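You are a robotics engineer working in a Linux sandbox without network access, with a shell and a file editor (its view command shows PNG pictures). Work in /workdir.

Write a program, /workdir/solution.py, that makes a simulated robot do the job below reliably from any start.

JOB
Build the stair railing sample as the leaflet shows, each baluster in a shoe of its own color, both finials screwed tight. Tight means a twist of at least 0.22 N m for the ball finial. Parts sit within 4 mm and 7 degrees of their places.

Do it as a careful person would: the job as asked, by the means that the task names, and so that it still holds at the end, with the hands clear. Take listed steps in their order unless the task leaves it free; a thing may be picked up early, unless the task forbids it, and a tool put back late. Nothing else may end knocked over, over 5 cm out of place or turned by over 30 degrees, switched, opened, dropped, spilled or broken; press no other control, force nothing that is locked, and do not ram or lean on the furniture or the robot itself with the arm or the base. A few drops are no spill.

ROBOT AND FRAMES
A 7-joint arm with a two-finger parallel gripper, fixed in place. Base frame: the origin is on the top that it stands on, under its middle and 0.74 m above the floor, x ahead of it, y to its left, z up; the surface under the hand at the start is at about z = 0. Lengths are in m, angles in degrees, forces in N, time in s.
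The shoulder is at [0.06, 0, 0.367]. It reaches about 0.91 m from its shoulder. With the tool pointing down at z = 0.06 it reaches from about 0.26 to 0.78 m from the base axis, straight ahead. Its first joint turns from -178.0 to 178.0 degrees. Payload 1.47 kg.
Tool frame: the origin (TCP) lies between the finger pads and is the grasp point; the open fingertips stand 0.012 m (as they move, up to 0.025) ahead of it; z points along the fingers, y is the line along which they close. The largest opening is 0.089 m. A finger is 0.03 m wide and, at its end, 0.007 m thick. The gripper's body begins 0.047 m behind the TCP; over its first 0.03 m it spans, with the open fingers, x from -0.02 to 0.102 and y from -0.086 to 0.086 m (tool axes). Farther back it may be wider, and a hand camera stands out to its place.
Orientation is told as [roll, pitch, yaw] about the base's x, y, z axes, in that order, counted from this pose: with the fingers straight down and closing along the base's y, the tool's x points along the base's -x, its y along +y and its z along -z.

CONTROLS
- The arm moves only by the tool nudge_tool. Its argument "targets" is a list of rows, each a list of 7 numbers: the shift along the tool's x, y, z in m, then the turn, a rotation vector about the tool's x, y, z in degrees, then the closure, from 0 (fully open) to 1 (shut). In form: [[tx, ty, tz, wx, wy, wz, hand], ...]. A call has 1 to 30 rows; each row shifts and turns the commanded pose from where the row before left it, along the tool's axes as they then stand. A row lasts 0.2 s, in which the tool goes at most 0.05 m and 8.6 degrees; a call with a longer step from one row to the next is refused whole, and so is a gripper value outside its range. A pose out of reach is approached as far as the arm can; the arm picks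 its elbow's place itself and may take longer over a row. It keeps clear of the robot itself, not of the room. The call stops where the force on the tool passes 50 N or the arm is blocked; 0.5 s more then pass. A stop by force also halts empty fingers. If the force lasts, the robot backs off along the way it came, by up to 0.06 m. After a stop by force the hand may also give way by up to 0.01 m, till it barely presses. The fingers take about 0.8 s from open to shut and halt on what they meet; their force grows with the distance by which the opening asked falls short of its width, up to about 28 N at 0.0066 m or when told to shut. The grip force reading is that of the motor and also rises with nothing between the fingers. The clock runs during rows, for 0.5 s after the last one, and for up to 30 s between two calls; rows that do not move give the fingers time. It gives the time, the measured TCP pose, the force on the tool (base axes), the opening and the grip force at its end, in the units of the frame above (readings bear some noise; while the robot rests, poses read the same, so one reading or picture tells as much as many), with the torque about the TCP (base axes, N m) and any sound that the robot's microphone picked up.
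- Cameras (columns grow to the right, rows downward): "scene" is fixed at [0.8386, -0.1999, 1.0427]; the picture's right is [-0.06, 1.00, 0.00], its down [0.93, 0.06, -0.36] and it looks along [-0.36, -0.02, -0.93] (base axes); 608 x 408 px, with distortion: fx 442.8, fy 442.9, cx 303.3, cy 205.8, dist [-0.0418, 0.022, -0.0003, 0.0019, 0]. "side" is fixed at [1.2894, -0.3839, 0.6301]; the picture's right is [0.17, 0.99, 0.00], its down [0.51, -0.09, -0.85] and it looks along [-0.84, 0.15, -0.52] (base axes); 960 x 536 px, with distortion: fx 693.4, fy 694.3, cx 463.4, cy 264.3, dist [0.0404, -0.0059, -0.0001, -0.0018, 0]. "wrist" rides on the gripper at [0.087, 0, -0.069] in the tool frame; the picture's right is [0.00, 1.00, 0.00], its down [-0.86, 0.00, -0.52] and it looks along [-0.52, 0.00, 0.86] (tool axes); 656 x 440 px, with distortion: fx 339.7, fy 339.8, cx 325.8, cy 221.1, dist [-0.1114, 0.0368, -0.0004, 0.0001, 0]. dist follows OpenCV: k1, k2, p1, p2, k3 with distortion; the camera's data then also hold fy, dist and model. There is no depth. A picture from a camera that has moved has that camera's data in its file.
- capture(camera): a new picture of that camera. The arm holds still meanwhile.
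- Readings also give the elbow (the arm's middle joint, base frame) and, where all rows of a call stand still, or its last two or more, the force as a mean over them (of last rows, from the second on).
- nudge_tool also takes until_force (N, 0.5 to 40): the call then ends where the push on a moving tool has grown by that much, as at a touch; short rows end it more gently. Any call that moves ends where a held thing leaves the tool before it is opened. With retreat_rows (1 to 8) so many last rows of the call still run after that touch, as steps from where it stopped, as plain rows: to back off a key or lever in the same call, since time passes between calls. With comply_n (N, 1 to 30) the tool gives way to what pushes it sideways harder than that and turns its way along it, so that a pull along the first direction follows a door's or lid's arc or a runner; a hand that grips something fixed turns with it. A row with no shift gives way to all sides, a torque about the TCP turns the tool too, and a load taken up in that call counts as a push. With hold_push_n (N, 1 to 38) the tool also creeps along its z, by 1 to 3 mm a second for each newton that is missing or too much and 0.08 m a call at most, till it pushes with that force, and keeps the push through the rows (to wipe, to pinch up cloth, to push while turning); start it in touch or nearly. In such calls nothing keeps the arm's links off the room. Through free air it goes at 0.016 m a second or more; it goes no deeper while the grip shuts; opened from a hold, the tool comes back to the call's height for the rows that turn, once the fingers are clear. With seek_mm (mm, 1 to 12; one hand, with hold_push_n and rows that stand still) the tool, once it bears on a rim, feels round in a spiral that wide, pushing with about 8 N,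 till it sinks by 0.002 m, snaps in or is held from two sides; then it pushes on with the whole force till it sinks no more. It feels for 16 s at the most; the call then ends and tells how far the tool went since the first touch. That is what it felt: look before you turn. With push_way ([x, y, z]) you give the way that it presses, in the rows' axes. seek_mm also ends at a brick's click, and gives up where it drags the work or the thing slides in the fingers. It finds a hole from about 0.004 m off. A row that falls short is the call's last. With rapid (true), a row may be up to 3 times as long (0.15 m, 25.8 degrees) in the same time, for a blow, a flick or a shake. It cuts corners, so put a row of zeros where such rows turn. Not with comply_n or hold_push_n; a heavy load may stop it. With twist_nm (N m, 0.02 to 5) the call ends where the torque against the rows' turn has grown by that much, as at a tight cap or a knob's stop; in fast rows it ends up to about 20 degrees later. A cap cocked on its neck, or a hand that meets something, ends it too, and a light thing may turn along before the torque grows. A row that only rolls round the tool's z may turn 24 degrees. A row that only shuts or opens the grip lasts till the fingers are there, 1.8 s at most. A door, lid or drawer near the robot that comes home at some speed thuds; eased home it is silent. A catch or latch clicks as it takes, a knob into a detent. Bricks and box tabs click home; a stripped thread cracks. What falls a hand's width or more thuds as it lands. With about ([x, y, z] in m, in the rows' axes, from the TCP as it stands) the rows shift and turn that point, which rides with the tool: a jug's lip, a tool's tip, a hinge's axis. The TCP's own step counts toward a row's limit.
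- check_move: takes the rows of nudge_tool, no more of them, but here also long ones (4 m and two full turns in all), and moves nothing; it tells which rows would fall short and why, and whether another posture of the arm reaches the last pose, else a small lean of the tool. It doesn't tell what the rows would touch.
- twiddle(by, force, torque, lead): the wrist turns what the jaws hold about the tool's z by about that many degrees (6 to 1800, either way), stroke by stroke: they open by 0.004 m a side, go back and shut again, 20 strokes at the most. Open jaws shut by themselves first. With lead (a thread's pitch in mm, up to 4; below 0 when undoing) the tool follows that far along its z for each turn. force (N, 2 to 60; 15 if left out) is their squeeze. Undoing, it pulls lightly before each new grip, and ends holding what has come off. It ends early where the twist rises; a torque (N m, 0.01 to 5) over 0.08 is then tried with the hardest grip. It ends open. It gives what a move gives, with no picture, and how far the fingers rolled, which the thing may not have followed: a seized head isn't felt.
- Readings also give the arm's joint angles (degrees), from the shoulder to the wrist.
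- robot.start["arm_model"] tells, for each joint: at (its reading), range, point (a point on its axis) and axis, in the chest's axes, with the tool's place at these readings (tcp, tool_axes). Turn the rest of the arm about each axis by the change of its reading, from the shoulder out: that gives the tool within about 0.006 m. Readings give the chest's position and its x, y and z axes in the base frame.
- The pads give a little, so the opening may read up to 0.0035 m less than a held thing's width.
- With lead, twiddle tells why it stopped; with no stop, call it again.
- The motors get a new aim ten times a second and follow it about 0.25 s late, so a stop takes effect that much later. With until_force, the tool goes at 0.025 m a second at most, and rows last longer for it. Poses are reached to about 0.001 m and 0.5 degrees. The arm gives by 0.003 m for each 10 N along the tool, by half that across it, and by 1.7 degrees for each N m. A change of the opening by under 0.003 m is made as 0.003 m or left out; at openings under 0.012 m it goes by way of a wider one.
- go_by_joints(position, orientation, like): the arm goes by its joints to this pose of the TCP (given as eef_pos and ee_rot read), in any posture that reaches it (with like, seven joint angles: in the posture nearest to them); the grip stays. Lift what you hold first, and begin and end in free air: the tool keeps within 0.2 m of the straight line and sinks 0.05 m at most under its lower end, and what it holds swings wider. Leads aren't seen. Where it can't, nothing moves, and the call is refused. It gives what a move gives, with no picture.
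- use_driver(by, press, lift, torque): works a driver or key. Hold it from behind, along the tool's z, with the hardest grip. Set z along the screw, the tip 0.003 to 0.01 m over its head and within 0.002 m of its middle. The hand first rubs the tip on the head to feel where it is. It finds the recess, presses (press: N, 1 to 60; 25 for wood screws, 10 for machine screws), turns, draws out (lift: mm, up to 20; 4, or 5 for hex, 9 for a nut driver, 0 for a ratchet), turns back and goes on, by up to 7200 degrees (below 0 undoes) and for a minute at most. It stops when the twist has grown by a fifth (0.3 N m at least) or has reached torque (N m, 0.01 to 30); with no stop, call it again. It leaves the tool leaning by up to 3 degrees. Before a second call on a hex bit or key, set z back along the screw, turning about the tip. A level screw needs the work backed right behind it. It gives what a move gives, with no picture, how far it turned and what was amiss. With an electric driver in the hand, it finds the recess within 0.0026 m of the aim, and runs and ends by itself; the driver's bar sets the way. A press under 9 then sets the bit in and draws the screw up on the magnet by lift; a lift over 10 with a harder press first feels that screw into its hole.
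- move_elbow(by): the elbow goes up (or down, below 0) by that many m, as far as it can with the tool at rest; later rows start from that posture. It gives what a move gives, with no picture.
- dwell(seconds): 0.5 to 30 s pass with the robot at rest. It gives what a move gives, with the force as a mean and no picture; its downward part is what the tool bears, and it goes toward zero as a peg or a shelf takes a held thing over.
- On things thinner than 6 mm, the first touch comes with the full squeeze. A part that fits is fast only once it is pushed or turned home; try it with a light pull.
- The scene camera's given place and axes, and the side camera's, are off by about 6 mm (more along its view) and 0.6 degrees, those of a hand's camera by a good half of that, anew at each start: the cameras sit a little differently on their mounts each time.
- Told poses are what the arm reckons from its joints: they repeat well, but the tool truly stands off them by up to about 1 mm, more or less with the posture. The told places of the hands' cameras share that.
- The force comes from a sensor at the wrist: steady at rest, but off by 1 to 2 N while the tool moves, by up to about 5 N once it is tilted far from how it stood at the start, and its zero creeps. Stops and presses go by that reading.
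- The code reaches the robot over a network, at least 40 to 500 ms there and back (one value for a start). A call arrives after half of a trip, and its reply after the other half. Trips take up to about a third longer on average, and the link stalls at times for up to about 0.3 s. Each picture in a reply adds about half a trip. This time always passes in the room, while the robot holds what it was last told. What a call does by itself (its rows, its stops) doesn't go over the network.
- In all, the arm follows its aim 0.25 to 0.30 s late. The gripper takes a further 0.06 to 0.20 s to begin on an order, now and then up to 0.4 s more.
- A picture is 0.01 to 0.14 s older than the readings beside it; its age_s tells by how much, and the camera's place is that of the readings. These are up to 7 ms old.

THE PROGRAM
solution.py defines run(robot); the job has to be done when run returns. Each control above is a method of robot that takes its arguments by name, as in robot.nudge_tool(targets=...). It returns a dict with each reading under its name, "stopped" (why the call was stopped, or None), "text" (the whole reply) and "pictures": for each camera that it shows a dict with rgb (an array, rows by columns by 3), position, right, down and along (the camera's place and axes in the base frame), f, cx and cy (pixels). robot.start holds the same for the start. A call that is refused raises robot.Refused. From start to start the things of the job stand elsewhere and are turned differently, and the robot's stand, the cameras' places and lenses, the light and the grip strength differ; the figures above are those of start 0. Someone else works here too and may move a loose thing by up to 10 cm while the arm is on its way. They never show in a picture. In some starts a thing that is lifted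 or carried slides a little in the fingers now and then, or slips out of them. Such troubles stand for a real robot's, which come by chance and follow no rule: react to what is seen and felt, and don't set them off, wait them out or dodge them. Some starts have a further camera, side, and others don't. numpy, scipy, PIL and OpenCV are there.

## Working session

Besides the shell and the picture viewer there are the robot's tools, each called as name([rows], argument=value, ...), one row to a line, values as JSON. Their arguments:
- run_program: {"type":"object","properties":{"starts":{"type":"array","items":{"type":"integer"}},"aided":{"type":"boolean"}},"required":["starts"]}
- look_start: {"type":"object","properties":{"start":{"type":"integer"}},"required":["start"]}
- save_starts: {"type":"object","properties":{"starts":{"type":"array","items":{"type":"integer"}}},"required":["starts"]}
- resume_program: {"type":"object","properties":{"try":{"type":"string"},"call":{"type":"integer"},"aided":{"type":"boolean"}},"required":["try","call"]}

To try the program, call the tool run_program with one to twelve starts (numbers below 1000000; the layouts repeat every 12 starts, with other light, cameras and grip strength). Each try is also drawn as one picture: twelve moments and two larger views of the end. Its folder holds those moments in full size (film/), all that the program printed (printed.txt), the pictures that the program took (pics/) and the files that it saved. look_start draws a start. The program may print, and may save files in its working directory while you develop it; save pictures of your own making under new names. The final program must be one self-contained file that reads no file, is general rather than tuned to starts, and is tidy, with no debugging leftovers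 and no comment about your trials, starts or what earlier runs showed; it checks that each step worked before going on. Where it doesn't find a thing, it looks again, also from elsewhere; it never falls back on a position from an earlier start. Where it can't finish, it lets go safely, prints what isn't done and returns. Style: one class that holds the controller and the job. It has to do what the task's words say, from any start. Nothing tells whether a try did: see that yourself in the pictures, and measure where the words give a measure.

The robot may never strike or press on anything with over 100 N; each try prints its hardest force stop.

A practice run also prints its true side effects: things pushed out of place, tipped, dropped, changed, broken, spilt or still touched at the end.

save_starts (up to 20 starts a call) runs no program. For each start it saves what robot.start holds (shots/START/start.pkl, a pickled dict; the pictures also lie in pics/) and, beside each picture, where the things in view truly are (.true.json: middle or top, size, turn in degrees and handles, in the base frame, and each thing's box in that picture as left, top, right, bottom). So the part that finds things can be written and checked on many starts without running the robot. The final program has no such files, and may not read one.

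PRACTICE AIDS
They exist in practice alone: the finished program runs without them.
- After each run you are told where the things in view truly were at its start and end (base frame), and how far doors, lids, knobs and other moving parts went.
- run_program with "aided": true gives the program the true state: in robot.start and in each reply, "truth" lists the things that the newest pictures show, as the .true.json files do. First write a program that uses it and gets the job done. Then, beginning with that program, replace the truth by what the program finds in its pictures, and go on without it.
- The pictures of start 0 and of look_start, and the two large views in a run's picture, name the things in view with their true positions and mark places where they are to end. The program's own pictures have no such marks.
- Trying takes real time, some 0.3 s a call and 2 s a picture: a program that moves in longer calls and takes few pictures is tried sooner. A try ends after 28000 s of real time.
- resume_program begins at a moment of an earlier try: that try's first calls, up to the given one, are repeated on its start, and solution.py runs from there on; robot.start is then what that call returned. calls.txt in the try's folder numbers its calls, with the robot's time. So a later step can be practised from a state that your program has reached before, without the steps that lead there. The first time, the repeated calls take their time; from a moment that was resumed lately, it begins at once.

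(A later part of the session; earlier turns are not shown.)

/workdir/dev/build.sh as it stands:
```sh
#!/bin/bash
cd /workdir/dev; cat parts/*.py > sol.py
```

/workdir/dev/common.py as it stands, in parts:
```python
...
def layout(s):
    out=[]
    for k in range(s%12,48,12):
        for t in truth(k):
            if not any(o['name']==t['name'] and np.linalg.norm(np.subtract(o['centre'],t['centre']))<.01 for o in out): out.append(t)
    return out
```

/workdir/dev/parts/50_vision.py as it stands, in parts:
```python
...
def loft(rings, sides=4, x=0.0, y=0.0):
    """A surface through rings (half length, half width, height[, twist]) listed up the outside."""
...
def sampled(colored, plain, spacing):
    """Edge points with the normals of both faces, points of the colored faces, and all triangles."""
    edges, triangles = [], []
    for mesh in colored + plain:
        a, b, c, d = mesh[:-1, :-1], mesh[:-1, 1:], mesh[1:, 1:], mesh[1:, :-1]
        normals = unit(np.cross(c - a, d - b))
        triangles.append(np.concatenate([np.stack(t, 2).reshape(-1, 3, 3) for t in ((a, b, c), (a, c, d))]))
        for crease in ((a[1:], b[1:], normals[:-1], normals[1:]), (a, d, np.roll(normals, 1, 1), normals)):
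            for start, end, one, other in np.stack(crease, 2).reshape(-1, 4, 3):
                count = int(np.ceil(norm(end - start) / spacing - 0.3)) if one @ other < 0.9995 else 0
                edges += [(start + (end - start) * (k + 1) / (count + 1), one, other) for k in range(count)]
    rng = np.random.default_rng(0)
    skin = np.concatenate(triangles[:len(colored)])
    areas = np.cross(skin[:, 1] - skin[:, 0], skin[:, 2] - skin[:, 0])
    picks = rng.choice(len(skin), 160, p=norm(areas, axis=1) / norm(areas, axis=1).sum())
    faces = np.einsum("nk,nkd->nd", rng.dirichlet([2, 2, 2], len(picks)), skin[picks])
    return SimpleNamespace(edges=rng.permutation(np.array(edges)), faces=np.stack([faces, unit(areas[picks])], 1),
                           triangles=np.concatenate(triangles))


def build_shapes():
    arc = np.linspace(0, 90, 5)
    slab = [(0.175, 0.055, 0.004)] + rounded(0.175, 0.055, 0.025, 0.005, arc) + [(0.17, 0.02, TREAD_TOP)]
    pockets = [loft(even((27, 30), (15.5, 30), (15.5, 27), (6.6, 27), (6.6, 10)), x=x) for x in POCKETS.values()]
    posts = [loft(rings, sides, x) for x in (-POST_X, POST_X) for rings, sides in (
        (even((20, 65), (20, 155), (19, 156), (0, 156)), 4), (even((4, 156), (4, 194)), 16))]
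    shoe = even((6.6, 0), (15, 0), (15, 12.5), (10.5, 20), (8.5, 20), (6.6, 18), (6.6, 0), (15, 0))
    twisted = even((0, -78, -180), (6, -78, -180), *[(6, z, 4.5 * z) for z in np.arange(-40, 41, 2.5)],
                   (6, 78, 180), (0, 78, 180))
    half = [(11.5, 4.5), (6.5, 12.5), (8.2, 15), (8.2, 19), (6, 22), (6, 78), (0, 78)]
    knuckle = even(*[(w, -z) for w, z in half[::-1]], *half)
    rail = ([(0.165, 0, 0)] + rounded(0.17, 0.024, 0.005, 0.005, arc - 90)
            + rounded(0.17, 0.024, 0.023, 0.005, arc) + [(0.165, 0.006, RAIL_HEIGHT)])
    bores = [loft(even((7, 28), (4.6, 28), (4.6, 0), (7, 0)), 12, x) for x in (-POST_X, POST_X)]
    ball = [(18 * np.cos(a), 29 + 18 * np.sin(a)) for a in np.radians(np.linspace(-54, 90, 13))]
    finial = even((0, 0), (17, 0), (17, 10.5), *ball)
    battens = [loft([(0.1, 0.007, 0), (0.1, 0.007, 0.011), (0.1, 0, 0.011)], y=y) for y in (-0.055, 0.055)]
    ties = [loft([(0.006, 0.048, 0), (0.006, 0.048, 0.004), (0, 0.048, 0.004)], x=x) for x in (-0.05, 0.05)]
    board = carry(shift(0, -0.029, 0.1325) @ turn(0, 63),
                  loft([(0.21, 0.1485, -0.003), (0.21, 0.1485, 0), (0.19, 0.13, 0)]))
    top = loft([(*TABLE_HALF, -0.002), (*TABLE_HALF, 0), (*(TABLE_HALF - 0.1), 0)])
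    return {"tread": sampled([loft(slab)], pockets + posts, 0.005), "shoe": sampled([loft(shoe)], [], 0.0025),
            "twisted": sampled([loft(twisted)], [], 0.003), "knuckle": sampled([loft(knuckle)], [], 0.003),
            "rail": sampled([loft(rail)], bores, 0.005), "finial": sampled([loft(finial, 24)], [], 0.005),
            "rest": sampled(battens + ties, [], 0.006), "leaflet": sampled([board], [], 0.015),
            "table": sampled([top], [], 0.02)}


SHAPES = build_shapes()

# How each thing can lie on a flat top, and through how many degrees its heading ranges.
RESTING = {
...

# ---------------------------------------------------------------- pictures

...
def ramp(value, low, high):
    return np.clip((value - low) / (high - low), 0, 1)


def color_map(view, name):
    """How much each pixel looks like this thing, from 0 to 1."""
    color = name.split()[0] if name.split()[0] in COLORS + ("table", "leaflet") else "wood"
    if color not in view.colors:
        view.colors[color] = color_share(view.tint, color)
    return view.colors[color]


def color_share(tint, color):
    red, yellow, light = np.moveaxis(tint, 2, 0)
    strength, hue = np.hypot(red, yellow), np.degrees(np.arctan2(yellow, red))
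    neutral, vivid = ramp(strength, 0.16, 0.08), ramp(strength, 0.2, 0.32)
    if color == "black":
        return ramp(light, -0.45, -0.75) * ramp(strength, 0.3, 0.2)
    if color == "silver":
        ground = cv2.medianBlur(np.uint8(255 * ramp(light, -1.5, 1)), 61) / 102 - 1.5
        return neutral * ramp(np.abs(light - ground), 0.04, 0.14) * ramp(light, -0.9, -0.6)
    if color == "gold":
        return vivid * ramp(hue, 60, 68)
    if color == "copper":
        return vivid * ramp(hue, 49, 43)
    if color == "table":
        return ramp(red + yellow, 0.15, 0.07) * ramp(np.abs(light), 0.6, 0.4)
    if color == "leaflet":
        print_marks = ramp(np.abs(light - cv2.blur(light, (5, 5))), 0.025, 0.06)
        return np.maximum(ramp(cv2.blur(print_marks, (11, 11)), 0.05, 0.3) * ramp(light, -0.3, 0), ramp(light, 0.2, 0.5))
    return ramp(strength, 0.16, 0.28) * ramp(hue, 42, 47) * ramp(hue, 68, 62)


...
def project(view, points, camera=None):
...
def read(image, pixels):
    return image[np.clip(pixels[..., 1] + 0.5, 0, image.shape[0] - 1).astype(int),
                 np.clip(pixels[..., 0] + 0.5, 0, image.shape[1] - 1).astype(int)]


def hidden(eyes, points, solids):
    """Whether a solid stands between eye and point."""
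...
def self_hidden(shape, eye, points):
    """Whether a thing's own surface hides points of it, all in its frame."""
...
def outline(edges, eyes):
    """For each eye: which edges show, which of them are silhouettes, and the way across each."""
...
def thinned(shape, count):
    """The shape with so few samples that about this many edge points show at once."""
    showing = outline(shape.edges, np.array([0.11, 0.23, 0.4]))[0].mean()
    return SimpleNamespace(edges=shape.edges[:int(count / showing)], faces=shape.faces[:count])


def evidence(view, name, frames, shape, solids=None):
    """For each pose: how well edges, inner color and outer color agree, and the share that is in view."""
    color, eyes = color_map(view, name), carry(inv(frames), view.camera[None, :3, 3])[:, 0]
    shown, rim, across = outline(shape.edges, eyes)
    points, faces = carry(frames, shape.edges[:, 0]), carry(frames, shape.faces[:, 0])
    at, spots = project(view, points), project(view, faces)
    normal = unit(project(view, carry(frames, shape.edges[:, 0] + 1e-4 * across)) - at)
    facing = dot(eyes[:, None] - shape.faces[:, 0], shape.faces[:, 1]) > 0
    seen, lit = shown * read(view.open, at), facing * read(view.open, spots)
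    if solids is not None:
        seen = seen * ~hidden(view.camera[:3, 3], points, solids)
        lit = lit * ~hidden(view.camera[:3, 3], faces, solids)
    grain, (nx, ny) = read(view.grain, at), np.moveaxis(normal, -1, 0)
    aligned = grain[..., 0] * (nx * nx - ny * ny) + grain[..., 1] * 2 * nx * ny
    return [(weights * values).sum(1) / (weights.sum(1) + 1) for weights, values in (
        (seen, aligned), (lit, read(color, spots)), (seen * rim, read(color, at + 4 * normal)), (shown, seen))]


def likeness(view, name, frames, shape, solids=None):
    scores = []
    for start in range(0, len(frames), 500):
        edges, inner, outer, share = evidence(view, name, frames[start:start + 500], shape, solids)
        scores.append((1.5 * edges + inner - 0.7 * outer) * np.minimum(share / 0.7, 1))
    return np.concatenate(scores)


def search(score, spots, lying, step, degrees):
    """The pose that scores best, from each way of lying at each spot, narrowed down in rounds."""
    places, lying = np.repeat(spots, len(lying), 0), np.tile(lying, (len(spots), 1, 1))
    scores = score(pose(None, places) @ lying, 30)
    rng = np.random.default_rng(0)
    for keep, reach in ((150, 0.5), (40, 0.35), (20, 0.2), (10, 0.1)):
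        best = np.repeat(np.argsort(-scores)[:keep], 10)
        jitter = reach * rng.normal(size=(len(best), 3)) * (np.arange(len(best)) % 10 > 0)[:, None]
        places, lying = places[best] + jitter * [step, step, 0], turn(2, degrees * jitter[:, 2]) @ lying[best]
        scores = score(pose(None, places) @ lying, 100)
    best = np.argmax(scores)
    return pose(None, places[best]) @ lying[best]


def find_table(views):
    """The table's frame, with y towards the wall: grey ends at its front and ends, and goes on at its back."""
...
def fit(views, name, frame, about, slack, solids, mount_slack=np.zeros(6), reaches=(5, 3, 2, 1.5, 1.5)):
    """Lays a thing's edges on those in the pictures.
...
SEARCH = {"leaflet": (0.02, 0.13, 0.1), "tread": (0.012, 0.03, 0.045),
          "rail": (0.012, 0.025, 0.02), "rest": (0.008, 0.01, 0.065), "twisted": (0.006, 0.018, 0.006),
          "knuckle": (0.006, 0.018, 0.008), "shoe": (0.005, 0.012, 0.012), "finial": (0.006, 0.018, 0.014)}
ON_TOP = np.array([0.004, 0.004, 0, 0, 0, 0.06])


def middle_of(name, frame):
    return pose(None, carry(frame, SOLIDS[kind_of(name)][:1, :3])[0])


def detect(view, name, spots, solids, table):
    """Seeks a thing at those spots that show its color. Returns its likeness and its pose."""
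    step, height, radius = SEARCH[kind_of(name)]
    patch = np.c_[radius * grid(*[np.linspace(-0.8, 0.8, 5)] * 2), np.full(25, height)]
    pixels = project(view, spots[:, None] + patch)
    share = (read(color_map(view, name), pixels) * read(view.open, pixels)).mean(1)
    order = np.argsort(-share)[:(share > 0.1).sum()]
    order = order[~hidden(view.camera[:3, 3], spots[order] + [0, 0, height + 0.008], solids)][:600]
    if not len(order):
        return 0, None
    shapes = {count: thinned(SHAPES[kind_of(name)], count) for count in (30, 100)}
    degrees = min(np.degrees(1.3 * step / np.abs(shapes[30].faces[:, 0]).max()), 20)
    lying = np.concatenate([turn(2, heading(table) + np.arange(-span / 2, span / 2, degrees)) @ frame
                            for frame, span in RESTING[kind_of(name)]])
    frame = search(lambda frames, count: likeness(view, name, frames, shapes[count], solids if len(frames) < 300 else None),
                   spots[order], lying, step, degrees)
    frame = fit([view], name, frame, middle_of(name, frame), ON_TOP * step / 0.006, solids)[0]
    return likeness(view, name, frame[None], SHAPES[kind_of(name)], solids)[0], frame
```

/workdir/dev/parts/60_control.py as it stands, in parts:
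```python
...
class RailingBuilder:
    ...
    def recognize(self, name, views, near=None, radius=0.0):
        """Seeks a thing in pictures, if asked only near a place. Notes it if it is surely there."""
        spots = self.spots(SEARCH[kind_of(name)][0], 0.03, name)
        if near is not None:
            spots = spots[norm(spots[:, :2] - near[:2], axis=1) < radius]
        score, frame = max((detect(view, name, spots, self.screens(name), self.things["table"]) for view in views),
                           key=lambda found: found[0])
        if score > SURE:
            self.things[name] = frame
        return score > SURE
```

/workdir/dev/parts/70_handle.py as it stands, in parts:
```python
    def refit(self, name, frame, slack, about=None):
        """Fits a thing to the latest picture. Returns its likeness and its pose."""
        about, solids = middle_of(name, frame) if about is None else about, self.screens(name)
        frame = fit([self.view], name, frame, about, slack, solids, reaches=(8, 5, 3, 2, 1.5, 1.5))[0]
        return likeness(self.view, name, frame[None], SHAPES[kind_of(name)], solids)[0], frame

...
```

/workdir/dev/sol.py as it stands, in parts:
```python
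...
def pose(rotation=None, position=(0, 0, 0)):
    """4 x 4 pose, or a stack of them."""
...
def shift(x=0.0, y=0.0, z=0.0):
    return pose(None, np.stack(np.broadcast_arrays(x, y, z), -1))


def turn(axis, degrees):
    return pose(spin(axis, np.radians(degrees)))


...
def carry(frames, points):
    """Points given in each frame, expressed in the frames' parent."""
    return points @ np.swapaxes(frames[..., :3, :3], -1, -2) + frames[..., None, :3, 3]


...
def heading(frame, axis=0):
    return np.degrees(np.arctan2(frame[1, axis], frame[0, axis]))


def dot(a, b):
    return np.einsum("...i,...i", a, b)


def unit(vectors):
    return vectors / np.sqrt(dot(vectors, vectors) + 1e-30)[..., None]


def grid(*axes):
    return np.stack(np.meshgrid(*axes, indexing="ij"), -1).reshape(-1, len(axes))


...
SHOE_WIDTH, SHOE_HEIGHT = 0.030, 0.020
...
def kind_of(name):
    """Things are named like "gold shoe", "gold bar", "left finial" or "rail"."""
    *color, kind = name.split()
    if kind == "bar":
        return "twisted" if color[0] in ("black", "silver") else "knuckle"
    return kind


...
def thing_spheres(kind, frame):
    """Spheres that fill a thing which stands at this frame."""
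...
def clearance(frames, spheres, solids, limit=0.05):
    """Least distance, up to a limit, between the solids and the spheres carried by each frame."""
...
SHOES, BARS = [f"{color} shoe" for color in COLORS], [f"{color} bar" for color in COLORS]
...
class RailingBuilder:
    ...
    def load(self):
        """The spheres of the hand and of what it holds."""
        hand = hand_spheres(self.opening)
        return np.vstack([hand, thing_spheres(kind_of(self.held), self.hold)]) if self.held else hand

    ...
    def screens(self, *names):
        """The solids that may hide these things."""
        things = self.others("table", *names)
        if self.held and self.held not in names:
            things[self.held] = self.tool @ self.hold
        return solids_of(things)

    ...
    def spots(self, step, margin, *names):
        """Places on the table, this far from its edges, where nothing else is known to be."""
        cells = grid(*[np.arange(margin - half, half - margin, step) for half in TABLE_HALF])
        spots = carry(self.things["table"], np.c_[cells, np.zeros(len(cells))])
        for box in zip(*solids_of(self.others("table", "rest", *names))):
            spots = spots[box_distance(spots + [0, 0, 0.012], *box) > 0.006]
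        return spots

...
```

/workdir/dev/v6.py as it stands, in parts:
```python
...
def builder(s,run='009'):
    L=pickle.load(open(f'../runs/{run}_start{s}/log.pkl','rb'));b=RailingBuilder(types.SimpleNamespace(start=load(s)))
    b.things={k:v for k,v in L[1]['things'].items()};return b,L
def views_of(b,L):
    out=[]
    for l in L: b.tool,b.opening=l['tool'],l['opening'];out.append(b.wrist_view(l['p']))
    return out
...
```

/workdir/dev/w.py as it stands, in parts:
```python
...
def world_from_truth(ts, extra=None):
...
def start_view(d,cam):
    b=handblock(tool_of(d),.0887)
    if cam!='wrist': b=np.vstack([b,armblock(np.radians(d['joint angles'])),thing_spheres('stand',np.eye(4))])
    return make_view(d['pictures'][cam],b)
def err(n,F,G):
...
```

```bash
cd /workdir/dev; python3 - <<'E'
p='parts/50_vision.py';s=open(p).read()
s=s.replace('''    """Edge points with the normals of both faces, points of the colored faces, and all triangles."""''','''    """Edge points with the normals of both faces, points of the colored faces, and all triangles.

    The spacing (mm, for each axis) is wider along a long thing, so that its ends count as much as its sides.
    """''')
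s=s.replace("count = int(np.ceil(norm(end - start) / spacing - 0.3)) if","count = int(np.ceil(norm(1000 * (end - start) / spacing) - 0.3)) if")
a=s.index('    return {"tread": sampled');b=s.index('SHAPES = build')
s=s[:a]+'''    return {"tread": sampled([loft(slab)], pockets + posts, 5), "shoe": sampled([loft(shoe)], [], 2.5),
            "twisted": sampled([loft(twisted)], [], (1.6, 1.6, 4)),
            "knuckle": sampled([loft(knuckle)], [], (1.6, 1.6, 4)),
            "rail": sampled([loft(rail)], bores, (14, 2, 3)), "finial": sampled([loft(finial, 24)], [], 5),
            "rest": sampled(battens + ties, [], (7, 4, 4)), "leaflet": sampled([board], [], 15),
            "table": sampled([top], [], 20)}


'''+s[b:]
s=s.replace('''        return ramp(light, -0.45, -0.75) * ramp(strength, 0.3, 0.2)''','''        return ramp(light, -0.45, -0.9) * ramp(strength, 0.3, 0.2)''')
s=s.replace('''        ground = cv2.medianBlur(np.uint8(255 * ramp(light, -1.5, 1)), 61) / 102 - 1.5
        return neutral * ramp(np.abs(light - ground), 0.04, 0.14) * ramp(light, -0.9, -0.6)''','''        ground = cv2.morphologyEx(cv2.blur(light, (5, 5)), cv2.MORPH_OPEN, np.ones((45, 45)))
        return ramp(strength, 0.22, 0.12) * ramp(light, -0.8, -0.5) * (0.45 + 0.55 * ramp(light - ground, 0.08, 0.25))''')
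s=s.replace("    neutral, vivid = ramp(strength, 0.16, 0.08), ramp(strength, 0.2, 0.32)\n","    vivid = ramp(strength, 0.2, 0.32)\n")
a=s.index('def detect(')
s=s[:a]+'''def match(view, name, frame, solids):
    """The likeness of a thing in one pose, without the edges that it hides itself."""
    shape, eye = SHAPES[kind_of(name)], carry(inv(frame), view.camera[None, :3, 3])[0]
    edges = shape.edges[outline(shape.edges, eye)[0]]
    shape = SimpleNamespace(edges=edges[~self_hidden(shape, eye, edges[:, 0])],
                            faces=shape.faces[~self_hidden(shape, eye, shape.faces[:, 0])])
    return likeness(view, name, frame[None], shape, solids)[0]


def detect(view, name, spots, solids, table):
    """Seeks a thing at those spots that show its color. Returns its likeness and its pose."""
    step, height, radius = SEARCH[kind_of(name)]
    patch = np.c_[radius * grid(*[np.linspace(-0.8, 0.8, 5)] * 2), np.full(25, height)]
    pixels = project(view, spots[:, None] + patch)
    share = (read(color_map(view, name), pixels) * read(view.open, pixels)).mean(1)
    order = np.argsort(-share)[:(share > 0.1).sum()]
    order = order[~hidden(view.camera[:3, 3], spots[order] + [0, 0, height + 0.008], solids)][:600]
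    shapes = {count: thinned(SHAPES[kind_of(name)], count) for count in (30, 100)}
    degrees = min(np.degrees(1.3 * step / np.abs(shapes[30].faces[:, 0]).max()), 20)

    def score(frames, count):
        return likeness(view, name, frames, shapes[count], solids if len(frames) < 500 else None)

    found = [(0, None)]
    for resting, span, doubt in RESTING[kind_of(name)] if len(order) else ():
        lying = turn(2, heading(table) + np.arange(-span / 2, span / 2, degrees)) @ resting
        frame = search(score, spots[order], lying, step, degrees)
        frame = fit([view], name, frame, middle_of(name, frame), ON_TOP * step / 0.006, solids)[0]
        found.append((match(view, name, frame, solids) - doubt, frame))
        if found[-1][0] < 0.4 and doubt:
            break
    return max(found, key=lambda one: one[0])
'''
a=s.index('# How each thing can lie');b=s.index('# ---------------------------------------------------------------- pictures')
s=s[:a]+'''# How each thing can lie on a flat top, the degrees through which its heading ranges, and how unusual that is.
RESTING = {
    "leaflet": [(shift(), 70, 0)], "tread": [(shift(), 180, 0)], "rest": [(shift(), 180, 0)],
    "rail": [(shift(), 180, 0)],
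    "shoe": [(shift(), 90, 0), (shift(z=SHOE_HEIGHT) @ turn(0, 180), 90, 0.15),
             (shift(0, 0.008, 0.015) @ turn(0, 90), 360, 0.15)],
    "twisted": [(shift(z=0.018) @ turn(0, 90), 180, 0), (shift(z=0.0085) @ turn(0, 90), 180, 0.1)],
    "knuckle": [(shift(z=0.018) @ turn(0, 90), 180, 0), (shift(z=0.0115) @ turn(0, 90), 180, 0.1)],
    "finial": [(shift(0, 0.024, 0.017) @ turn(0, 88), 360, 0), (shift(), 1, 0.05)],
}


'''+s[b:]
open(p,'w').write(s)
E
sh build.sh
cat > v8.py <<'E'
from v6 import *
names=sys.argv[1].split(',')
def one(s):
    b,L=builder(s);W=world_from_truth(layout(s),1);b.mount,b.cast=pickle.load(open(f'/tmp/cal{s}.pkl','rb'));b.mount_doubt=.002
    V=views_of(b,L[1:6]);tb=b.things['table'];b.things['tread']=W['tread']
    t=time.time();r=''
    for n in ['rail','rest','gold bar','copper bar','black bar','silver bar']+SHOES+['left finial','right finial']:
        if any(k in n for k in names) and n!='right finial':
            sp=b.spots(SEARCH[kind_of(n)][0],.03,n)
            if 'bar' in n: sp=sp[norm(sp-W['rest'][:3,3],axis=1)<.12]
            res=[detect(v,n,sp,b.screens(n),tb) for v in V];res=[x for x in res if x[1] is not None]
            ok=lambda F,m=n:(e:=err(m,F,W[m]))[0]<8 and e[1]<15
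            tp=[x for x in res if ok(x[1]) or (n=='left finial' and ok(x[1],'right finial'))];fp=[x for x in res if not any(x is y for y in tp)]
            a=max([x[0] for x in tp],default=0);c=max(fp,key=lambda x:x[0],default=(0,None))
            r+=' %s %.2f/%.2f%s'%(''.join(w[:2] for w in n.split()),a,c[0],'(%d,%d)'%err(n,c[1],W[n]) if c[0]>min(a-.1,1) else '')
        b.things[n]=W[n]
    return '%2d'%s+r+' t%.0f'%(time.time()-t)
if __name__=='__main__':
    cv2.setNumThreads(1)
    for r in Pool(2).imap(one,[0,1,2,3,4,5,6,8,9,10,11]): print(r,flush=True)
E
ls /tmp/cal*.pkl | wc -l; OMP_NUM_THREADS=1 timeout 560 python3 v8.py rail,rest,bar,shoe,finial
```

```text
11
 0 ra 1.30/0.82 re 1.06/0.67 goba 1.85/0.00 coba 1.38/0.38 blba 1.35/0.86 siba 1.63/0.61 blsh 1.50/0.85 gosh 1.74/1.27(627,91) sish 1.15/1.07(499,90) cosh 1.48/0.78 lefi 1.63/0.96 t46
 1 ra 1.35/0.89 re 1.13/0.82 goba 1.70/0.00 coba 1.66/0.00 blba 0.00/1.19(38,1) siba 1.28/0.93 blsh 1.49/0.98 gosh 1.83/0.70 sish 1.22/0.66 cosh 1.60/0.79 lefi 1.70/0.82 t47
 2 ra 1.41/1.10(32,0) re 1.19/0.46 goba 1.80/0.00 coba 1.55/0.00 blba 1.34/1.07(47,0) siba 1.67/0.77 blsh 1.63/0.71 gosh 1.76/0.71 sish 1.25/0.74 cosh 1.70/0.66 lefi 1.82/0.83 t50
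 3 ra 0.00/0.84(31,6) re 1.20/0.38 goba 1.41/0.00 coba 1.73/0.00 blba 1.22/1.22(49,0) siba 1.49/0.61 blsh 1.55/1.03(602,92) gosh 1.73/0.76 sish 1.21/1.30(362,90) cosh 1.62/1.43(431,97) lefi 1.76/0.88 t50
 4 ra 1.38/0.88 re 1.13/0.62 goba 1.59/0.80 coba 1.60/0.00 blba 1.15/0.81 siba 1.33/0.54 blsh 1.69/0.91 gosh 1.73/0.80 sish 0.00/0.87(355,93) cosh 1.67/0.64 lefi 1.81/0.92 t46
 5 ra 1.34/0.71 re 1.15/0.65 goba 1.79/0.67 coba 1.45/0.51 blba 1.17/0.90 siba 1.48/1.00 blsh 1.54/1.31(0,179) gosh 1.63/0.71 sish 1.28/0.67 cosh 1.57/0.38 lefi 1.75/1.17(655,88) t55
 6 ra 0.00/0.95(26,0) re 1.14/0.70 goba 1.77/0.00 coba 1.60/0.35 blba 1.24/1.27(37,0) siba 0.00/1.54(175,86) blsh 1.82/1.54(4,180) gosh 1.69/1.34(586,90) sish 1.21/0.90 cosh 1.75/0.60 lefi 1.75/0.94 t49
 8 ra 1.39/0.56 re 1.04/0.56 goba 1.50/0.22 coba 1.53/0.23 blba 1.31/0.20 siba 1.28/0.79 blsh 1.47/0.89 gosh 1.64/0.76 sish 1.30/1.24(452,90) cosh 1.62/0.58 lefi 1.62/1.12(0,55) t50
 9 ra 1.46/0.77 re 0.90/0.40 goba 1.66/0.00 coba 1.32/0.44 blba 1.24/0.95 siba 1.69/0.50 blsh 1.71/0.89 gosh 1.75/0.77 sish 0.99/0.86 cosh 1.78/0.81 lefi 1.73/1.44(438,20) t42
10 ra 1.32/0.92 re 1.20/0.86 goba 1.64/0.00 coba 1.68/0.00 blba 1.25/1.17(79,89) siba 1.44/0.56 blsh 1.66/0.90 gosh 1.82/1.15(690,91) sish 1.14/1.19(0,179) cosh 1.71/0.85 lefi 1.74/0.97 t48
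11 ra 1.41/0.76 re 1.19/0.52 goba 1.62/0.00 coba 1.76/0.00 blba 1.29/1.14(49,0) siba 1.57/0.00 blsh 1.66/0.96 gosh 1.68/0.87 sish 1.20/0.94 cosh 1.61/0.62 lefi 1.70/1.18(9,88) t49
```

```bash
cd /workdir/dev; python3 - <<'E'
p='parts/50_vision.py';s=open(p).read()
a=s.index('def evidence(');b=s.index('def search(')
s=s[:a]+'''def evidence(view, name, frames, shape, solids):
    """For each pose: sums and counts for edges that agree, color inside, color outside and edges in view."""
    color, eyes = color_map(view, name), carry(inv(frames), view.camera[None, :3, 3])[:, 0]
    shown, rim, across = outline(shape.edges, eyes)
    points, faces = carry(frames, shape.edges[:, 0]), carry(frames, shape.faces[:, 0])
    at, spots = project(view, points), project(view, faces)
    normal = unit(project(view, carry(frames, shape.edges[:, 0] + 1e-4 * across)) - at)
    facing = dot(eyes[:, None] - shape.faces[:, 0], shape.faces[:, 1]) > 0
    seen, lit = shown * read(view.open, at), facing * read(view.open, spots)
    if solids is not None:
        seen = seen * ~hidden(view.camera[:3, 3], points, solids)
        lit = lit * ~hidden(view.camera[:3, 3], faces, solids)
    grain, (nx, ny) = read(view.grain, at), np.moveaxis(normal, -1, 0)
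    aligned = grain[..., 0] * (nx * nx - ny * ny) + grain[..., 1] * 2 * nx * ny
    return np.array([((weights * values).sum(1), weights.sum(1)) for weights, values in (
        (seen, aligned), (lit, read(color, spots)), (seen * rim, read(color, at + 4 * normal)), (shown, seen))])


def likeness(views, name, frames, shapes, solids=None):
    """How well a thing in each of these poses explains the pictures: about 1.5 if it does, 0 if not at all."""
    sums, share = np.zeros((4, 2, len(frames))), np.zeros(len(frames))
    for view, shape in zip(views, shapes):
        size, middles = np.array(view.open.shape[::-1]), frames[:, :3, 3]
        inside = np.flatnonzero((np.abs(project(view, middles) - size / 2) < 0.75 * size).all(1))
        for part in np.array_split(inside, len(inside) // 500 + 1):
            found = evidence(view, name, frames[part], shape, solids)
            sums[..., part] += found / np.maximum(norm(middles[part] - view.camera[:3, 3], axis=1), 0.2) ** 2
            share[part] = np.maximum(share[part], found[3, 0] / (found[3, 1] + 1))
    edges, inner, outer, _ = sums[:, 0] / (sums[:, 1] + 5)
    return (1.5 * edges + inner - 0.7 * outer) * np.minimum(share / 0.7, 1)


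'''+s[b:]
a=s.index('def match(')
s=s[:a]+'''def match(views, name, frame, solids):
    """The likeness of a thing in one pose, without the parts that it hides itself."""
    shape, shapes = SHAPES[kind_of(name)], []
    for view in views:
        eye = carry(inv(frame), view.camera[None, :3, 3])[0]
        edges = shape.edges[outline(shape.edges, eye)[0]]
        shapes.append(SimpleNamespace(edges=edges[~self_hidden(shape, eye, edges[:, 0])],
                                      faces=shape.faces[~self_hidden(shape, eye, shape.faces[:, 0])]))
    return likeness(views, name, frame[None], shapes, solids)[0]


def detect(views, name, spots, solids, table):
    """Seeks a thing at those spots that show its color. Returns its likeness and its pose."""
    step, height, radius = SEARCH[kind_of(name)]
    patch = np.c_[radius * grid(*[np.linspace(-0.8, 0.8, 5)] * 2), np.full(25, height)]
    colored, seen = np.zeros((2, len(spots)))
    for view in views:
        pixels = project(view, spots[:, None] + patch)
        shown = read(view.open, pixels) * ~hidden(view.camera[:3, 3], spots[:, None] + [0, 0, height + 0.008], solids)
        colored, seen = colored + (read(color_map(view, name), pixels) * shown).sum(1), seen + shown.sum(1)
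    share = colored / (seen + 5)
    spots = spots[np.argsort(-share)[:min((share > 0.1).sum(), 600)]]
    shapes = {count: [thinned(SHAPES[kind_of(name)], count)] * len(views) for count in (30, 100)}
    degrees = min(np.degrees(1.3 * step / np.abs(shapes[30][0].faces[:, 0]).max()), 20)
    core = thing_spheres(kind_of(name), np.eye(4))

    def score(frames, count):
        if count == 30:
            return likeness(views, name, frames, shapes[count])
        return likeness(views, name, frames, shapes[count], solids) - (clearance(frames, core, solids, 0) < -0.005)

    found = [(0, None)]
    for resting, span, doubt in RESTING[kind_of(name)] if len(spots) else ():
        lying = turn(2, heading(table) + np.arange(-span / 2, span / 2, degrees)) @ resting
        frame = search(score, spots, lying, step, degrees)
        frame = fit(views, name, frame, middle_of(name, frame), ON_TOP * step / 0.006, solids)[0]
        found.append((match(views, name, frame, solids) - doubt, frame))
    return max(found, key=lambda one: one[0])
'''
open(p,'w').write(s)
p='parts/70_handle.py';s=open(p).read()
s=s.replace("likeness(self.view, name, frame[None], SHAPES[kind_of(name)], solids)[0], frame","match([self.view], name, frame, solids), frame")
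open(p,'w').write(s)
p='parts/60_control.py';s=open(p).read()
s=s.replace('''max((detect(view, name, spots, self.screens(name), self.things["table"]) for view in views),
                           key=lambda found: found[0])''','detect(views, name, spots, self.screens(name), self.things["table"])')
open(p,'w').write(s)
E
sh build.sh
cat > v8.py <<'E'
from v6 import *
names=sys.argv[1].split(',')
def one(s):
    b,L=builder(s);W=world_from_truth(layout(s),1);b.mount,b.cast=pickle.load(open(f'/tmp/cal{s}.pkl','rb'));b.mount_doubt=.002
    V=views_of(b,L[1:10]);tb=b.things['table'];b.things['tread']=W['tread']
    t=time.time();r=''
    for n in ['rail','rest','gold bar','copper bar','black bar','silver bar']+SHOES+['left finial','right finial']:
        if any(k in n for k in names):
            sp=b.spots(SEARCH[kind_of(n)][0],.03,n)
            if 'bar' in n: sp=sp[norm(sp-W['rest'][:3,3],axis=1)<.12]
            sc,F=detect(V,n,sp,b.screens(n),tb)
            if n=='left finial' and err(n,F,W['right finial'])[0]<err(n,F,W[n])[0]: W[n],W['right finial']=W['right finial'],W[n]
            e=err(n,F,W[n]);ok=e[0]<8 and e[1]<15
            far=sp[norm(sp-W[n][:3,3],axis=1)>(.2 if n in('rail','rest') else .04)];c=detect(V,n,far,b.screens(n),tb)[0] if n!='left finial' and 'bar' not in n else 0
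            r+=' %s %.2f/%.2f'%(''.join(w[:2] for w in n.split()),sc,c)+('' if ok else '(%d,%d true %.2f)'%(*e,match(V,n,W[n],b.screens(n))))
        b.things[n]=W[n]
    return '%2d'%s+r+' t%.0f'%(time.time()-t)
if __name__=='__main__':
    cv2.setNumThreads(1)
    for r in Pool(2).imap(one,[0,1,2,3,4,5,6,8,9,10,11]): print(r,flush=True)
E
OMP_NUM_THREADS=1 timeout 575 python3 v8.py rail,rest,bar,shoe,finial
```

```text
 0 ra 1.41/0.45 re 0.57/0.29(23,0 true 0.71) goba 1.67/0.00 coba 1.20/0.00 blba 1.06/0.00 siba 1.38/0.00 blsh 1.52/0.83 gosh 1.63/0.67 sish 1.11/0.70 cosh 1.60/0.56 lefi 1.62/0.00 rifi 1.52/1.52 t233
 1 ra 1.44/0.43 re 0.37/0.36(462,14 true 0.88) goba 1.57/0.00 coba 1.31/0.00 blba 1.10/0.00 siba 1.24/0.00 blsh 1.46/0.62 gosh 1.73/0.75 sish 0.79/0.79(189,91 true 0.99) cosh 1.61/0.52 lefi 1.64/0.00 rifi 1.68/1.36 t213
 2 ra 1.31/0.56 re 1.04/0.46 goba 1.68/0.00 coba 1.43/0.00 blba 1.13/0.00 siba 1.38/0.00 blsh 1.63/0.89 gosh 1.77/0.53 sish 1.20/0.67 cosh 1.61/0.68 lefi 1.81/0.00 rifi 1.68/1.68 t204
 3 ra 1.44/0.49 re 0.36/0.42(474,48 true 1.05) goba 1.40/0.00 coba 1.59/0.00 blba 1.16/0.00 siba 1.45/0.00 blsh 1.58/0.67 gosh 1.68/0.56 sish 1.21/0.62 cosh 1.65/0.54 lefi 1.67/0.00 rifi 1.70/0.73 t225
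```

```bash
cd /workdir/dev; python3 - <<'E'
p='parts/50_vision.py';s=open(p).read()
a=s.index('def detect(');b=s.index('    shapes = {count')
s=s[:a]+'''def uncovered(view, solids):
    """The part of a picture that neither the robot nor any of these solids covers."""
    mask = view.open.copy()
    for frame, half, radius in zip(*solids):
        corners = carry(frame, grid(*[np.linspace(-1, 1, 4)] * 3) * (half + 0.8 * radius))
        corners = corners[(corners - view.camera[:3, 3]) @ view.camera[:3, 2] > 0.03]
        if len(corners):
            cv2.fillConvexPoly(mask, cv2.convexHull(np.int32(project(view, corners))), 0)
    return mask


def detect(views, name, spots, solids, table, restings):
    """Seeks a thing, lying in one of these ways, at the spots that show its color. Returns likeness and pose."""
    step, height, radius = SEARCH[kind_of(name)]
    patch = np.c_[radius * grid(*[np.linspace(-0.8, 0.8, 5)] * 2), np.full(25, height)]
    colored, seen = np.zeros((2, len(spots)))
    for view in views:
        pixels = project(view, spots[:, None] + patch)
        shown = read(uncovered(view, solids), pixels)
        colored, seen = colored + (read(color_map(view, name), pixels) * shown).sum(1), seen + shown.sum(1)
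    share = colored / (seen + 5)
    spots = spots[np.argsort(-share)[:min((share > 0.1).sum(), 600 if len(restings) == 1 else 300)]]
'''+s[b:]
s=s.replace("in RESTING[kind_of(name)] if len(spots)","in restings if len(spots)")
open(p,'w').write(s)
s=open('v8.py').read()
s=s.replace("b.screens(n),tb)","b.screens(n),tb,RESTING[kind_of(n)][:1])").replace("if n!='left finial' and","if 'finial' not in n and")
open('v8.py','w').write(s)
E
sh build.sh; OMP_NUM_THREADS=1 timeout 575 python3 v8.py rail,rest,bar,shoe,finial
```

```text
 0 ra 1.43/0.57 re 0.81/0.28 goba 1.67/0.00 coba 1.20/0.00 blba 1.06/0.00 siba 1.38/0.00 blsh 1.52/0.32 gosh 1.63/0.49 sish 1.11/0.59 cosh 1.60/0.36 lefi 1.61/0.00 rifi 1.52/0.00 t96
 1 ra 1.44/0.44 re 0.91/0.50 goba 1.57/0.00 coba 1.31/0.00 blba 1.10/0.00 siba 1.24/0.00 blsh 1.46/0.44 gosh 1.73/0.58 sish 0.74/0.74(207,8 true 0.99) cosh 1.61/0.33 lefi 1.64/0.00 rifi 1.68/0.00 t85
 2 ra 1.34/0.43 re 1.04/0.47 goba 1.68/0.00 coba 1.43/0.00 blba 0.79/0.00(89,0 true 1.08) siba 1.38/0.00 blsh 1.63/0.51 gosh 1.77/0.48 sish 1.20/0.67 cosh 1.61/0.28 lefi 1.78/0.00 rifi 1.68/0.00 t82
 3 ra 1.44/0.42 re 1.06/0.36 goba 1.40/0.00 coba 1.59/0.00 blba 1.17/0.00 siba 1.45/0.00 blsh 1.58/0.47 gosh 1.68/0.52 sish 1.21/0.48 cosh 1.65/0.44 lefi 1.67/0.00 rifi 1.71/0.00 t90
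 4 ra 1.35/0.46 re 0.97/0.37 goba 1.59/0.00 coba 1.53/0.00 blba 1.27/0.00 siba 1.33/0.00 blsh 1.60/0.43 gosh 1.64/0.45 sish 1.01/0.65 cosh 1.63/0.40 lefi 1.65/0.00 rifi 1.73/0.00 t86
 5 ra 1.39/0.61 re 0.85/0.22 goba 1.67/0.00 coba 1.28/0.00 blba 1.06/0.00 siba 1.08/0.00 blsh 1.42/0.55 gosh 1.65/0.61 sish 1.18/0.75 cosh 1.57/0.26 lefi 1.65/0.00 rifi 1.67/0.00 t99
 6 ra 0.65/0.43(32,58 true 1.27) re 0.84/0.36 goba 1.64/0.00 coba 1.35/0.00 blba 1.17/0.00 siba 1.45/0.00(171,85 true 1.41) blsh 1.69/0.55 gosh 1.80/0.52 sish 1.30/0.88 cosh 1.81/0.25 lefi 1.66/0.00 rifi 1.65/0.00 t80
 8 ra 1.44/0.45 re 0.92/0.27 goba 1.49/0.00 coba 1.34/0.00 blba 1.35/0.00 siba 1.15/0.00 blsh 1.50/0.87 gosh 1.72/0.58 sish 1.32/0.54 cosh 1.60/0.51 lefi 1.61/0.00 rifi 1.52/0.00 t85
 9 ra 1.24/0.20 re 0.76/0.37 goba 1.61/0.00 coba 1.31/0.00 blba 1.28/0.00 siba 1.32/0.00 blsh 1.59/0.93 gosh 1.66/0.35 sish 1.23/0.70 cosh 1.64/0.48 lefi 1.71/0.00 rifi 1.69/0.00 t77
10 ra 1.41/0.30 re 0.93/0.48 goba 1.49/0.00 coba 1.47/0.00 blba 1.09/0.00 siba 1.34/0.00 blsh 1.51/0.65 gosh 1.70/0.58 sish 1.09/0.67 cosh 1.69/0.54 lefi 1.65/0.00 rifi 1.57/0.00 t95
11 ra 1.30/0.28 re 0.96/0.32 goba 1.45/0.00 coba 1.49/0.00 blba 1.03/0.00 siba 1.44/0.00 blsh 1.59/0.50 gosh 1.55/0.31 sish 1.29/0.72 cosh 1.59/0.37 lefi 1.59/0.00 rifi 1.37/0.00 t79
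```

```bash
cd /workdir/dev; python3 - <<'E'
p='parts/50_vision.py';s=open(p).read()
a=s.index('def uncovered(')
s=s[:a]+'''def uncovered(view, solids):
    """The view without the parts that these solids cover."""
    mask = view.open.copy()
    for frame, half, radius in zip(*solids):
        corners = carry(frame, grid(*[np.linspace(-1, 1, 4)] * 3) * (half + 0.8 * radius))
        corners = corners[(corners - view.camera[:3, 3]) @ view.camera[:3, 2] > 0.03]
        if len(corners):
            cv2.fillConvexPoly(mask, cv2.convexHull(np.int32(project(view, corners))), 0)
    return SimpleNamespace(**{**vars(view), "open": mask})


def detect(views, name, spots, solids, restings):
    """Seeks a thing, lying in one of these ways, at the spots that show its color. Returns likeness and pose."""
    kind, masked = kind_of(name), [uncovered(view, solids) for view in views]
    step, height, radius = SEARCH[kind]
    patch = np.c_[radius * grid(*[np.linspace(-0.8, 0.8, 5)] * 2), np.full(25, height)]
    if len(spots) > 300:
        colored, seen = np.zeros((2, len(spots)))
        for view in masked:
            pixels = project(view, spots[:, None] + patch)
            shown = read(view.open, pixels)
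            colored, seen = colored + (read(color_map(view, name), pixels) * shown).sum(1), seen + shown.sum(1)
        share = colored / (seen + 5)
        spots = spots[np.argsort(-share)[:min((share > 0.1).sum(), 1500 if kind == "shoe" else 500)]]
    else:
        masked = views
    shapes = {count: [thinned(SHAPES[kind], count)] * len(views) for count in (30, 100)}
    degrees = min(np.degrees(1.3 * step / np.abs(shapes[30][0].faces[:, 0]).max()), 20)
    core = thing_spheres(kind, np.eye(4))

    def score(frames, count):
        if count == 30:
            return likeness(masked, name, frames, shapes[count])
        return likeness(views, name, frames, shapes[count], solids) - (clearance(frames, core, solids, 0) < -0.005)

    found = [(0, None)]
    for resting, span, doubt in restings if len(spots) else ():
        frame = search(score, spots, turn(2, np.arange(-span / 2, span / 2, degrees)) @ resting, step, degrees)
        frame = fit(views, name, frame, middle_of(name, frame), ON_TOP * step / 0.006, solids)[0]
        found.append((match(views, name, frame, solids) - doubt, frame))
    return max(found, key=lambda one: one[0])


def detect_held(view, name, frame, tool, solids):
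    """Seeks a held thing where it may have slid or swung between the fingers. Returns likeness and pose."""
    plane, shapes = tool @ turn(0, -90), {count: [thinned(SHAPES[kind_of(name)], count)] for count in (30, 100)}
    spots = np.c_[grid(*[np.arange(-0.015, 0.0151, 0.0015)] * 2), np.zeros(21 * 21)]

    def score(frames, count):
        moved = norm(frames[:, :3, 3], axis=1) + 0.03 * np.abs(frames[:, 0, 1])
        return likeness([view], name, plane @ frames @ inv(plane) @ frame, shapes[count], solids) - 8 * moved

    frame = plane @ search(score, spots, turn(2, np.arange(-30, 31, 3)), 0.0015, 3) @ inv(plane) @ frame
    frame = fit([view], name, frame, tool, IN_HAND, solids)[0]
    return match([view], name, frame, solids), frame
'''
s=s.replace('''ON_TOP = np.array([0.004, 0.004, 0, 0, 0, 0.06])
''','''# How far a fit may shift and turn a thing that lies on a top, is held, or is seen from close by.
ON_TOP = np.array([0.004, 0.004, 0, 0, 0, 0.06])
IN_HAND = np.array([0.002, 0.0005, 0.002, 0.005, 0.03, 0.005])
CLOSE_BY = np.array([0.003, 0.003, 0.001, 0.003, 0.003, 0.02])
''')
open(p,'w').write(s)
E
cat > v9.py <<'E'
from v6 import *
def one(s):
    b,L=builder(s);W=world_from_truth(layout(s),1);b.mount,b.cast=pickle.load(open(f'/tmp/cal{s}.pkl','rb'));b.mount_doubt=.002
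    V=views_of(b,L[1:10]);tb=b.things['table'];b.things['tread']=W['tread'];b.things['leaflet']=W['leaflet']
    f=lambda F:'%d,%d,%.1f'%(*(inv(W['table'])@F)[:2,3]*1000,heading(inv(W['table'])@F))
    t1=find_table(V+[start_view(load(s),'scene')]);t2=fit(V,'table',t1,t1,[.02,.02,0,0,0,.03],b.screens(),reaches=(20,12,7,4,2,2))[0]
    o='%2d table %s | %s | %s'%(s,f(tb),f(t1),f(t2))
    lf=L[1]['things']['leaflet'];l2=fit(V,'leaflet',lf,lf,[.02,.02,0,0,0,.05],b.screens('leaflet'),reaches=(20,12,7,4,2,2))[0]
    o+=' leaflet %d,%d -> %d,%d'%(*err('leaflet',lf,W['leaflet']),*err('leaflet',l2,W['leaflet']))
    del b.things['tread']
    for k in (0,12,24,36):
        v=start_view(load(s+k),'scene');sc,F=detect([v],'tread',b.spots(.012,.05),b.screens(),[(turn(2,heading(tb)),180,0)]);o+=' | %.2f %d,%d'%(sc,*err('tread',F,W['tread']))
    return o
if __name__=='__main__':
    cv2.setNumThreads(1)
    for r in Pool(2).imap(one,[0,1,2,3,4,5,6,8,9,10,11]): print(r,flush=True)
E
sh build.sh; OMP_NUM_THREADS=1 timeout 575 python3 v9.py
```

```text
 0 table -9,16,0.0 | -5,14,-0.2 | 3,12,-0.5 leaflet 27,3 -> 32,3 | 1.11 15,0 | 1.10 8,0 | 1.14 21,1 | 1.12 18,0
 1 table 4,8,-0.5 | -13,7,-0.6 | 0,9,-0.6 leaflet 7,1 -> 4,0 | 1.09 7,0 | 1.12 12,0 | 1.25 11,0 | 1.20 10,1
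 2 table 5,-8,0.2 | 4,7,0.9 | 1,9,0.3 leaflet 12,0 -> 1,0 | 1.31 13,0 | 0.56 153,12 | 1.23 8,0 | 1.08 7,0
 3 table -16,11,0.6 | -17,13,-0.0 | 3,10,-0.2 leaflet 26,6 -> 33,6 | 1.30 12,0 | 1.09 15,0 | 1.09 15,0 | 1.06 99,0
 4 table 4,8,-0.5 | -1,12,-0.6 | 0,8,-0.4 leaflet 14,0 -> 10,1 | 1.26 7,0 | 1.05 9,1 | 1.11 13,0 | 1.16 14,0
 5 table 5,-15,-0.6 | 5,6,-0.2 | 6,13,-0.4 leaflet 9,0 -> 3,0 | 1.25 19,0 | 1.37 11,0 | 0.84 9,0 | 1.09 18,0
 6 table 10,5,1.1 | 0,9,0.6 | 0,11,0.2 leaflet 55,0 -> 61,0 | 1.11 6,0 | 0.87 5,0 | 1.15 13,0 | 0.85 26,4
 8 table -21,14,0.6 | 1,7,-0.9 | 0,12,0.3 leaflet 19,2 -> 16,0 | 1.18 10,0 | 1.32 8,0 | 0.68 172,6 | 1.23 15,0
 9 table -8,0,0.4 | -6,4,-0.1 | 1,8,-0.2 leaflet 18,0 -> 19,4 | 0.98 11,0 | 1.11 4,0 | 1.18 5,0 | 1.14 19,0
10 table 15,-6,-0.4 | 3,3,0.5 | 5,8,-0.0 leaflet 47,11 -> 57,10 | 0.77 130,7 | 1.22 16,0 | 1.20 2,0 | 1.14 13,0
11 table 4,12,0.0 | 2,13,-0.1 | 1,10,0.1 leaflet 86,2 -> 77,1 | 1.12 8,0 | 1.12 15,0 | 1.19 3,0 | 1.25 18,0
```

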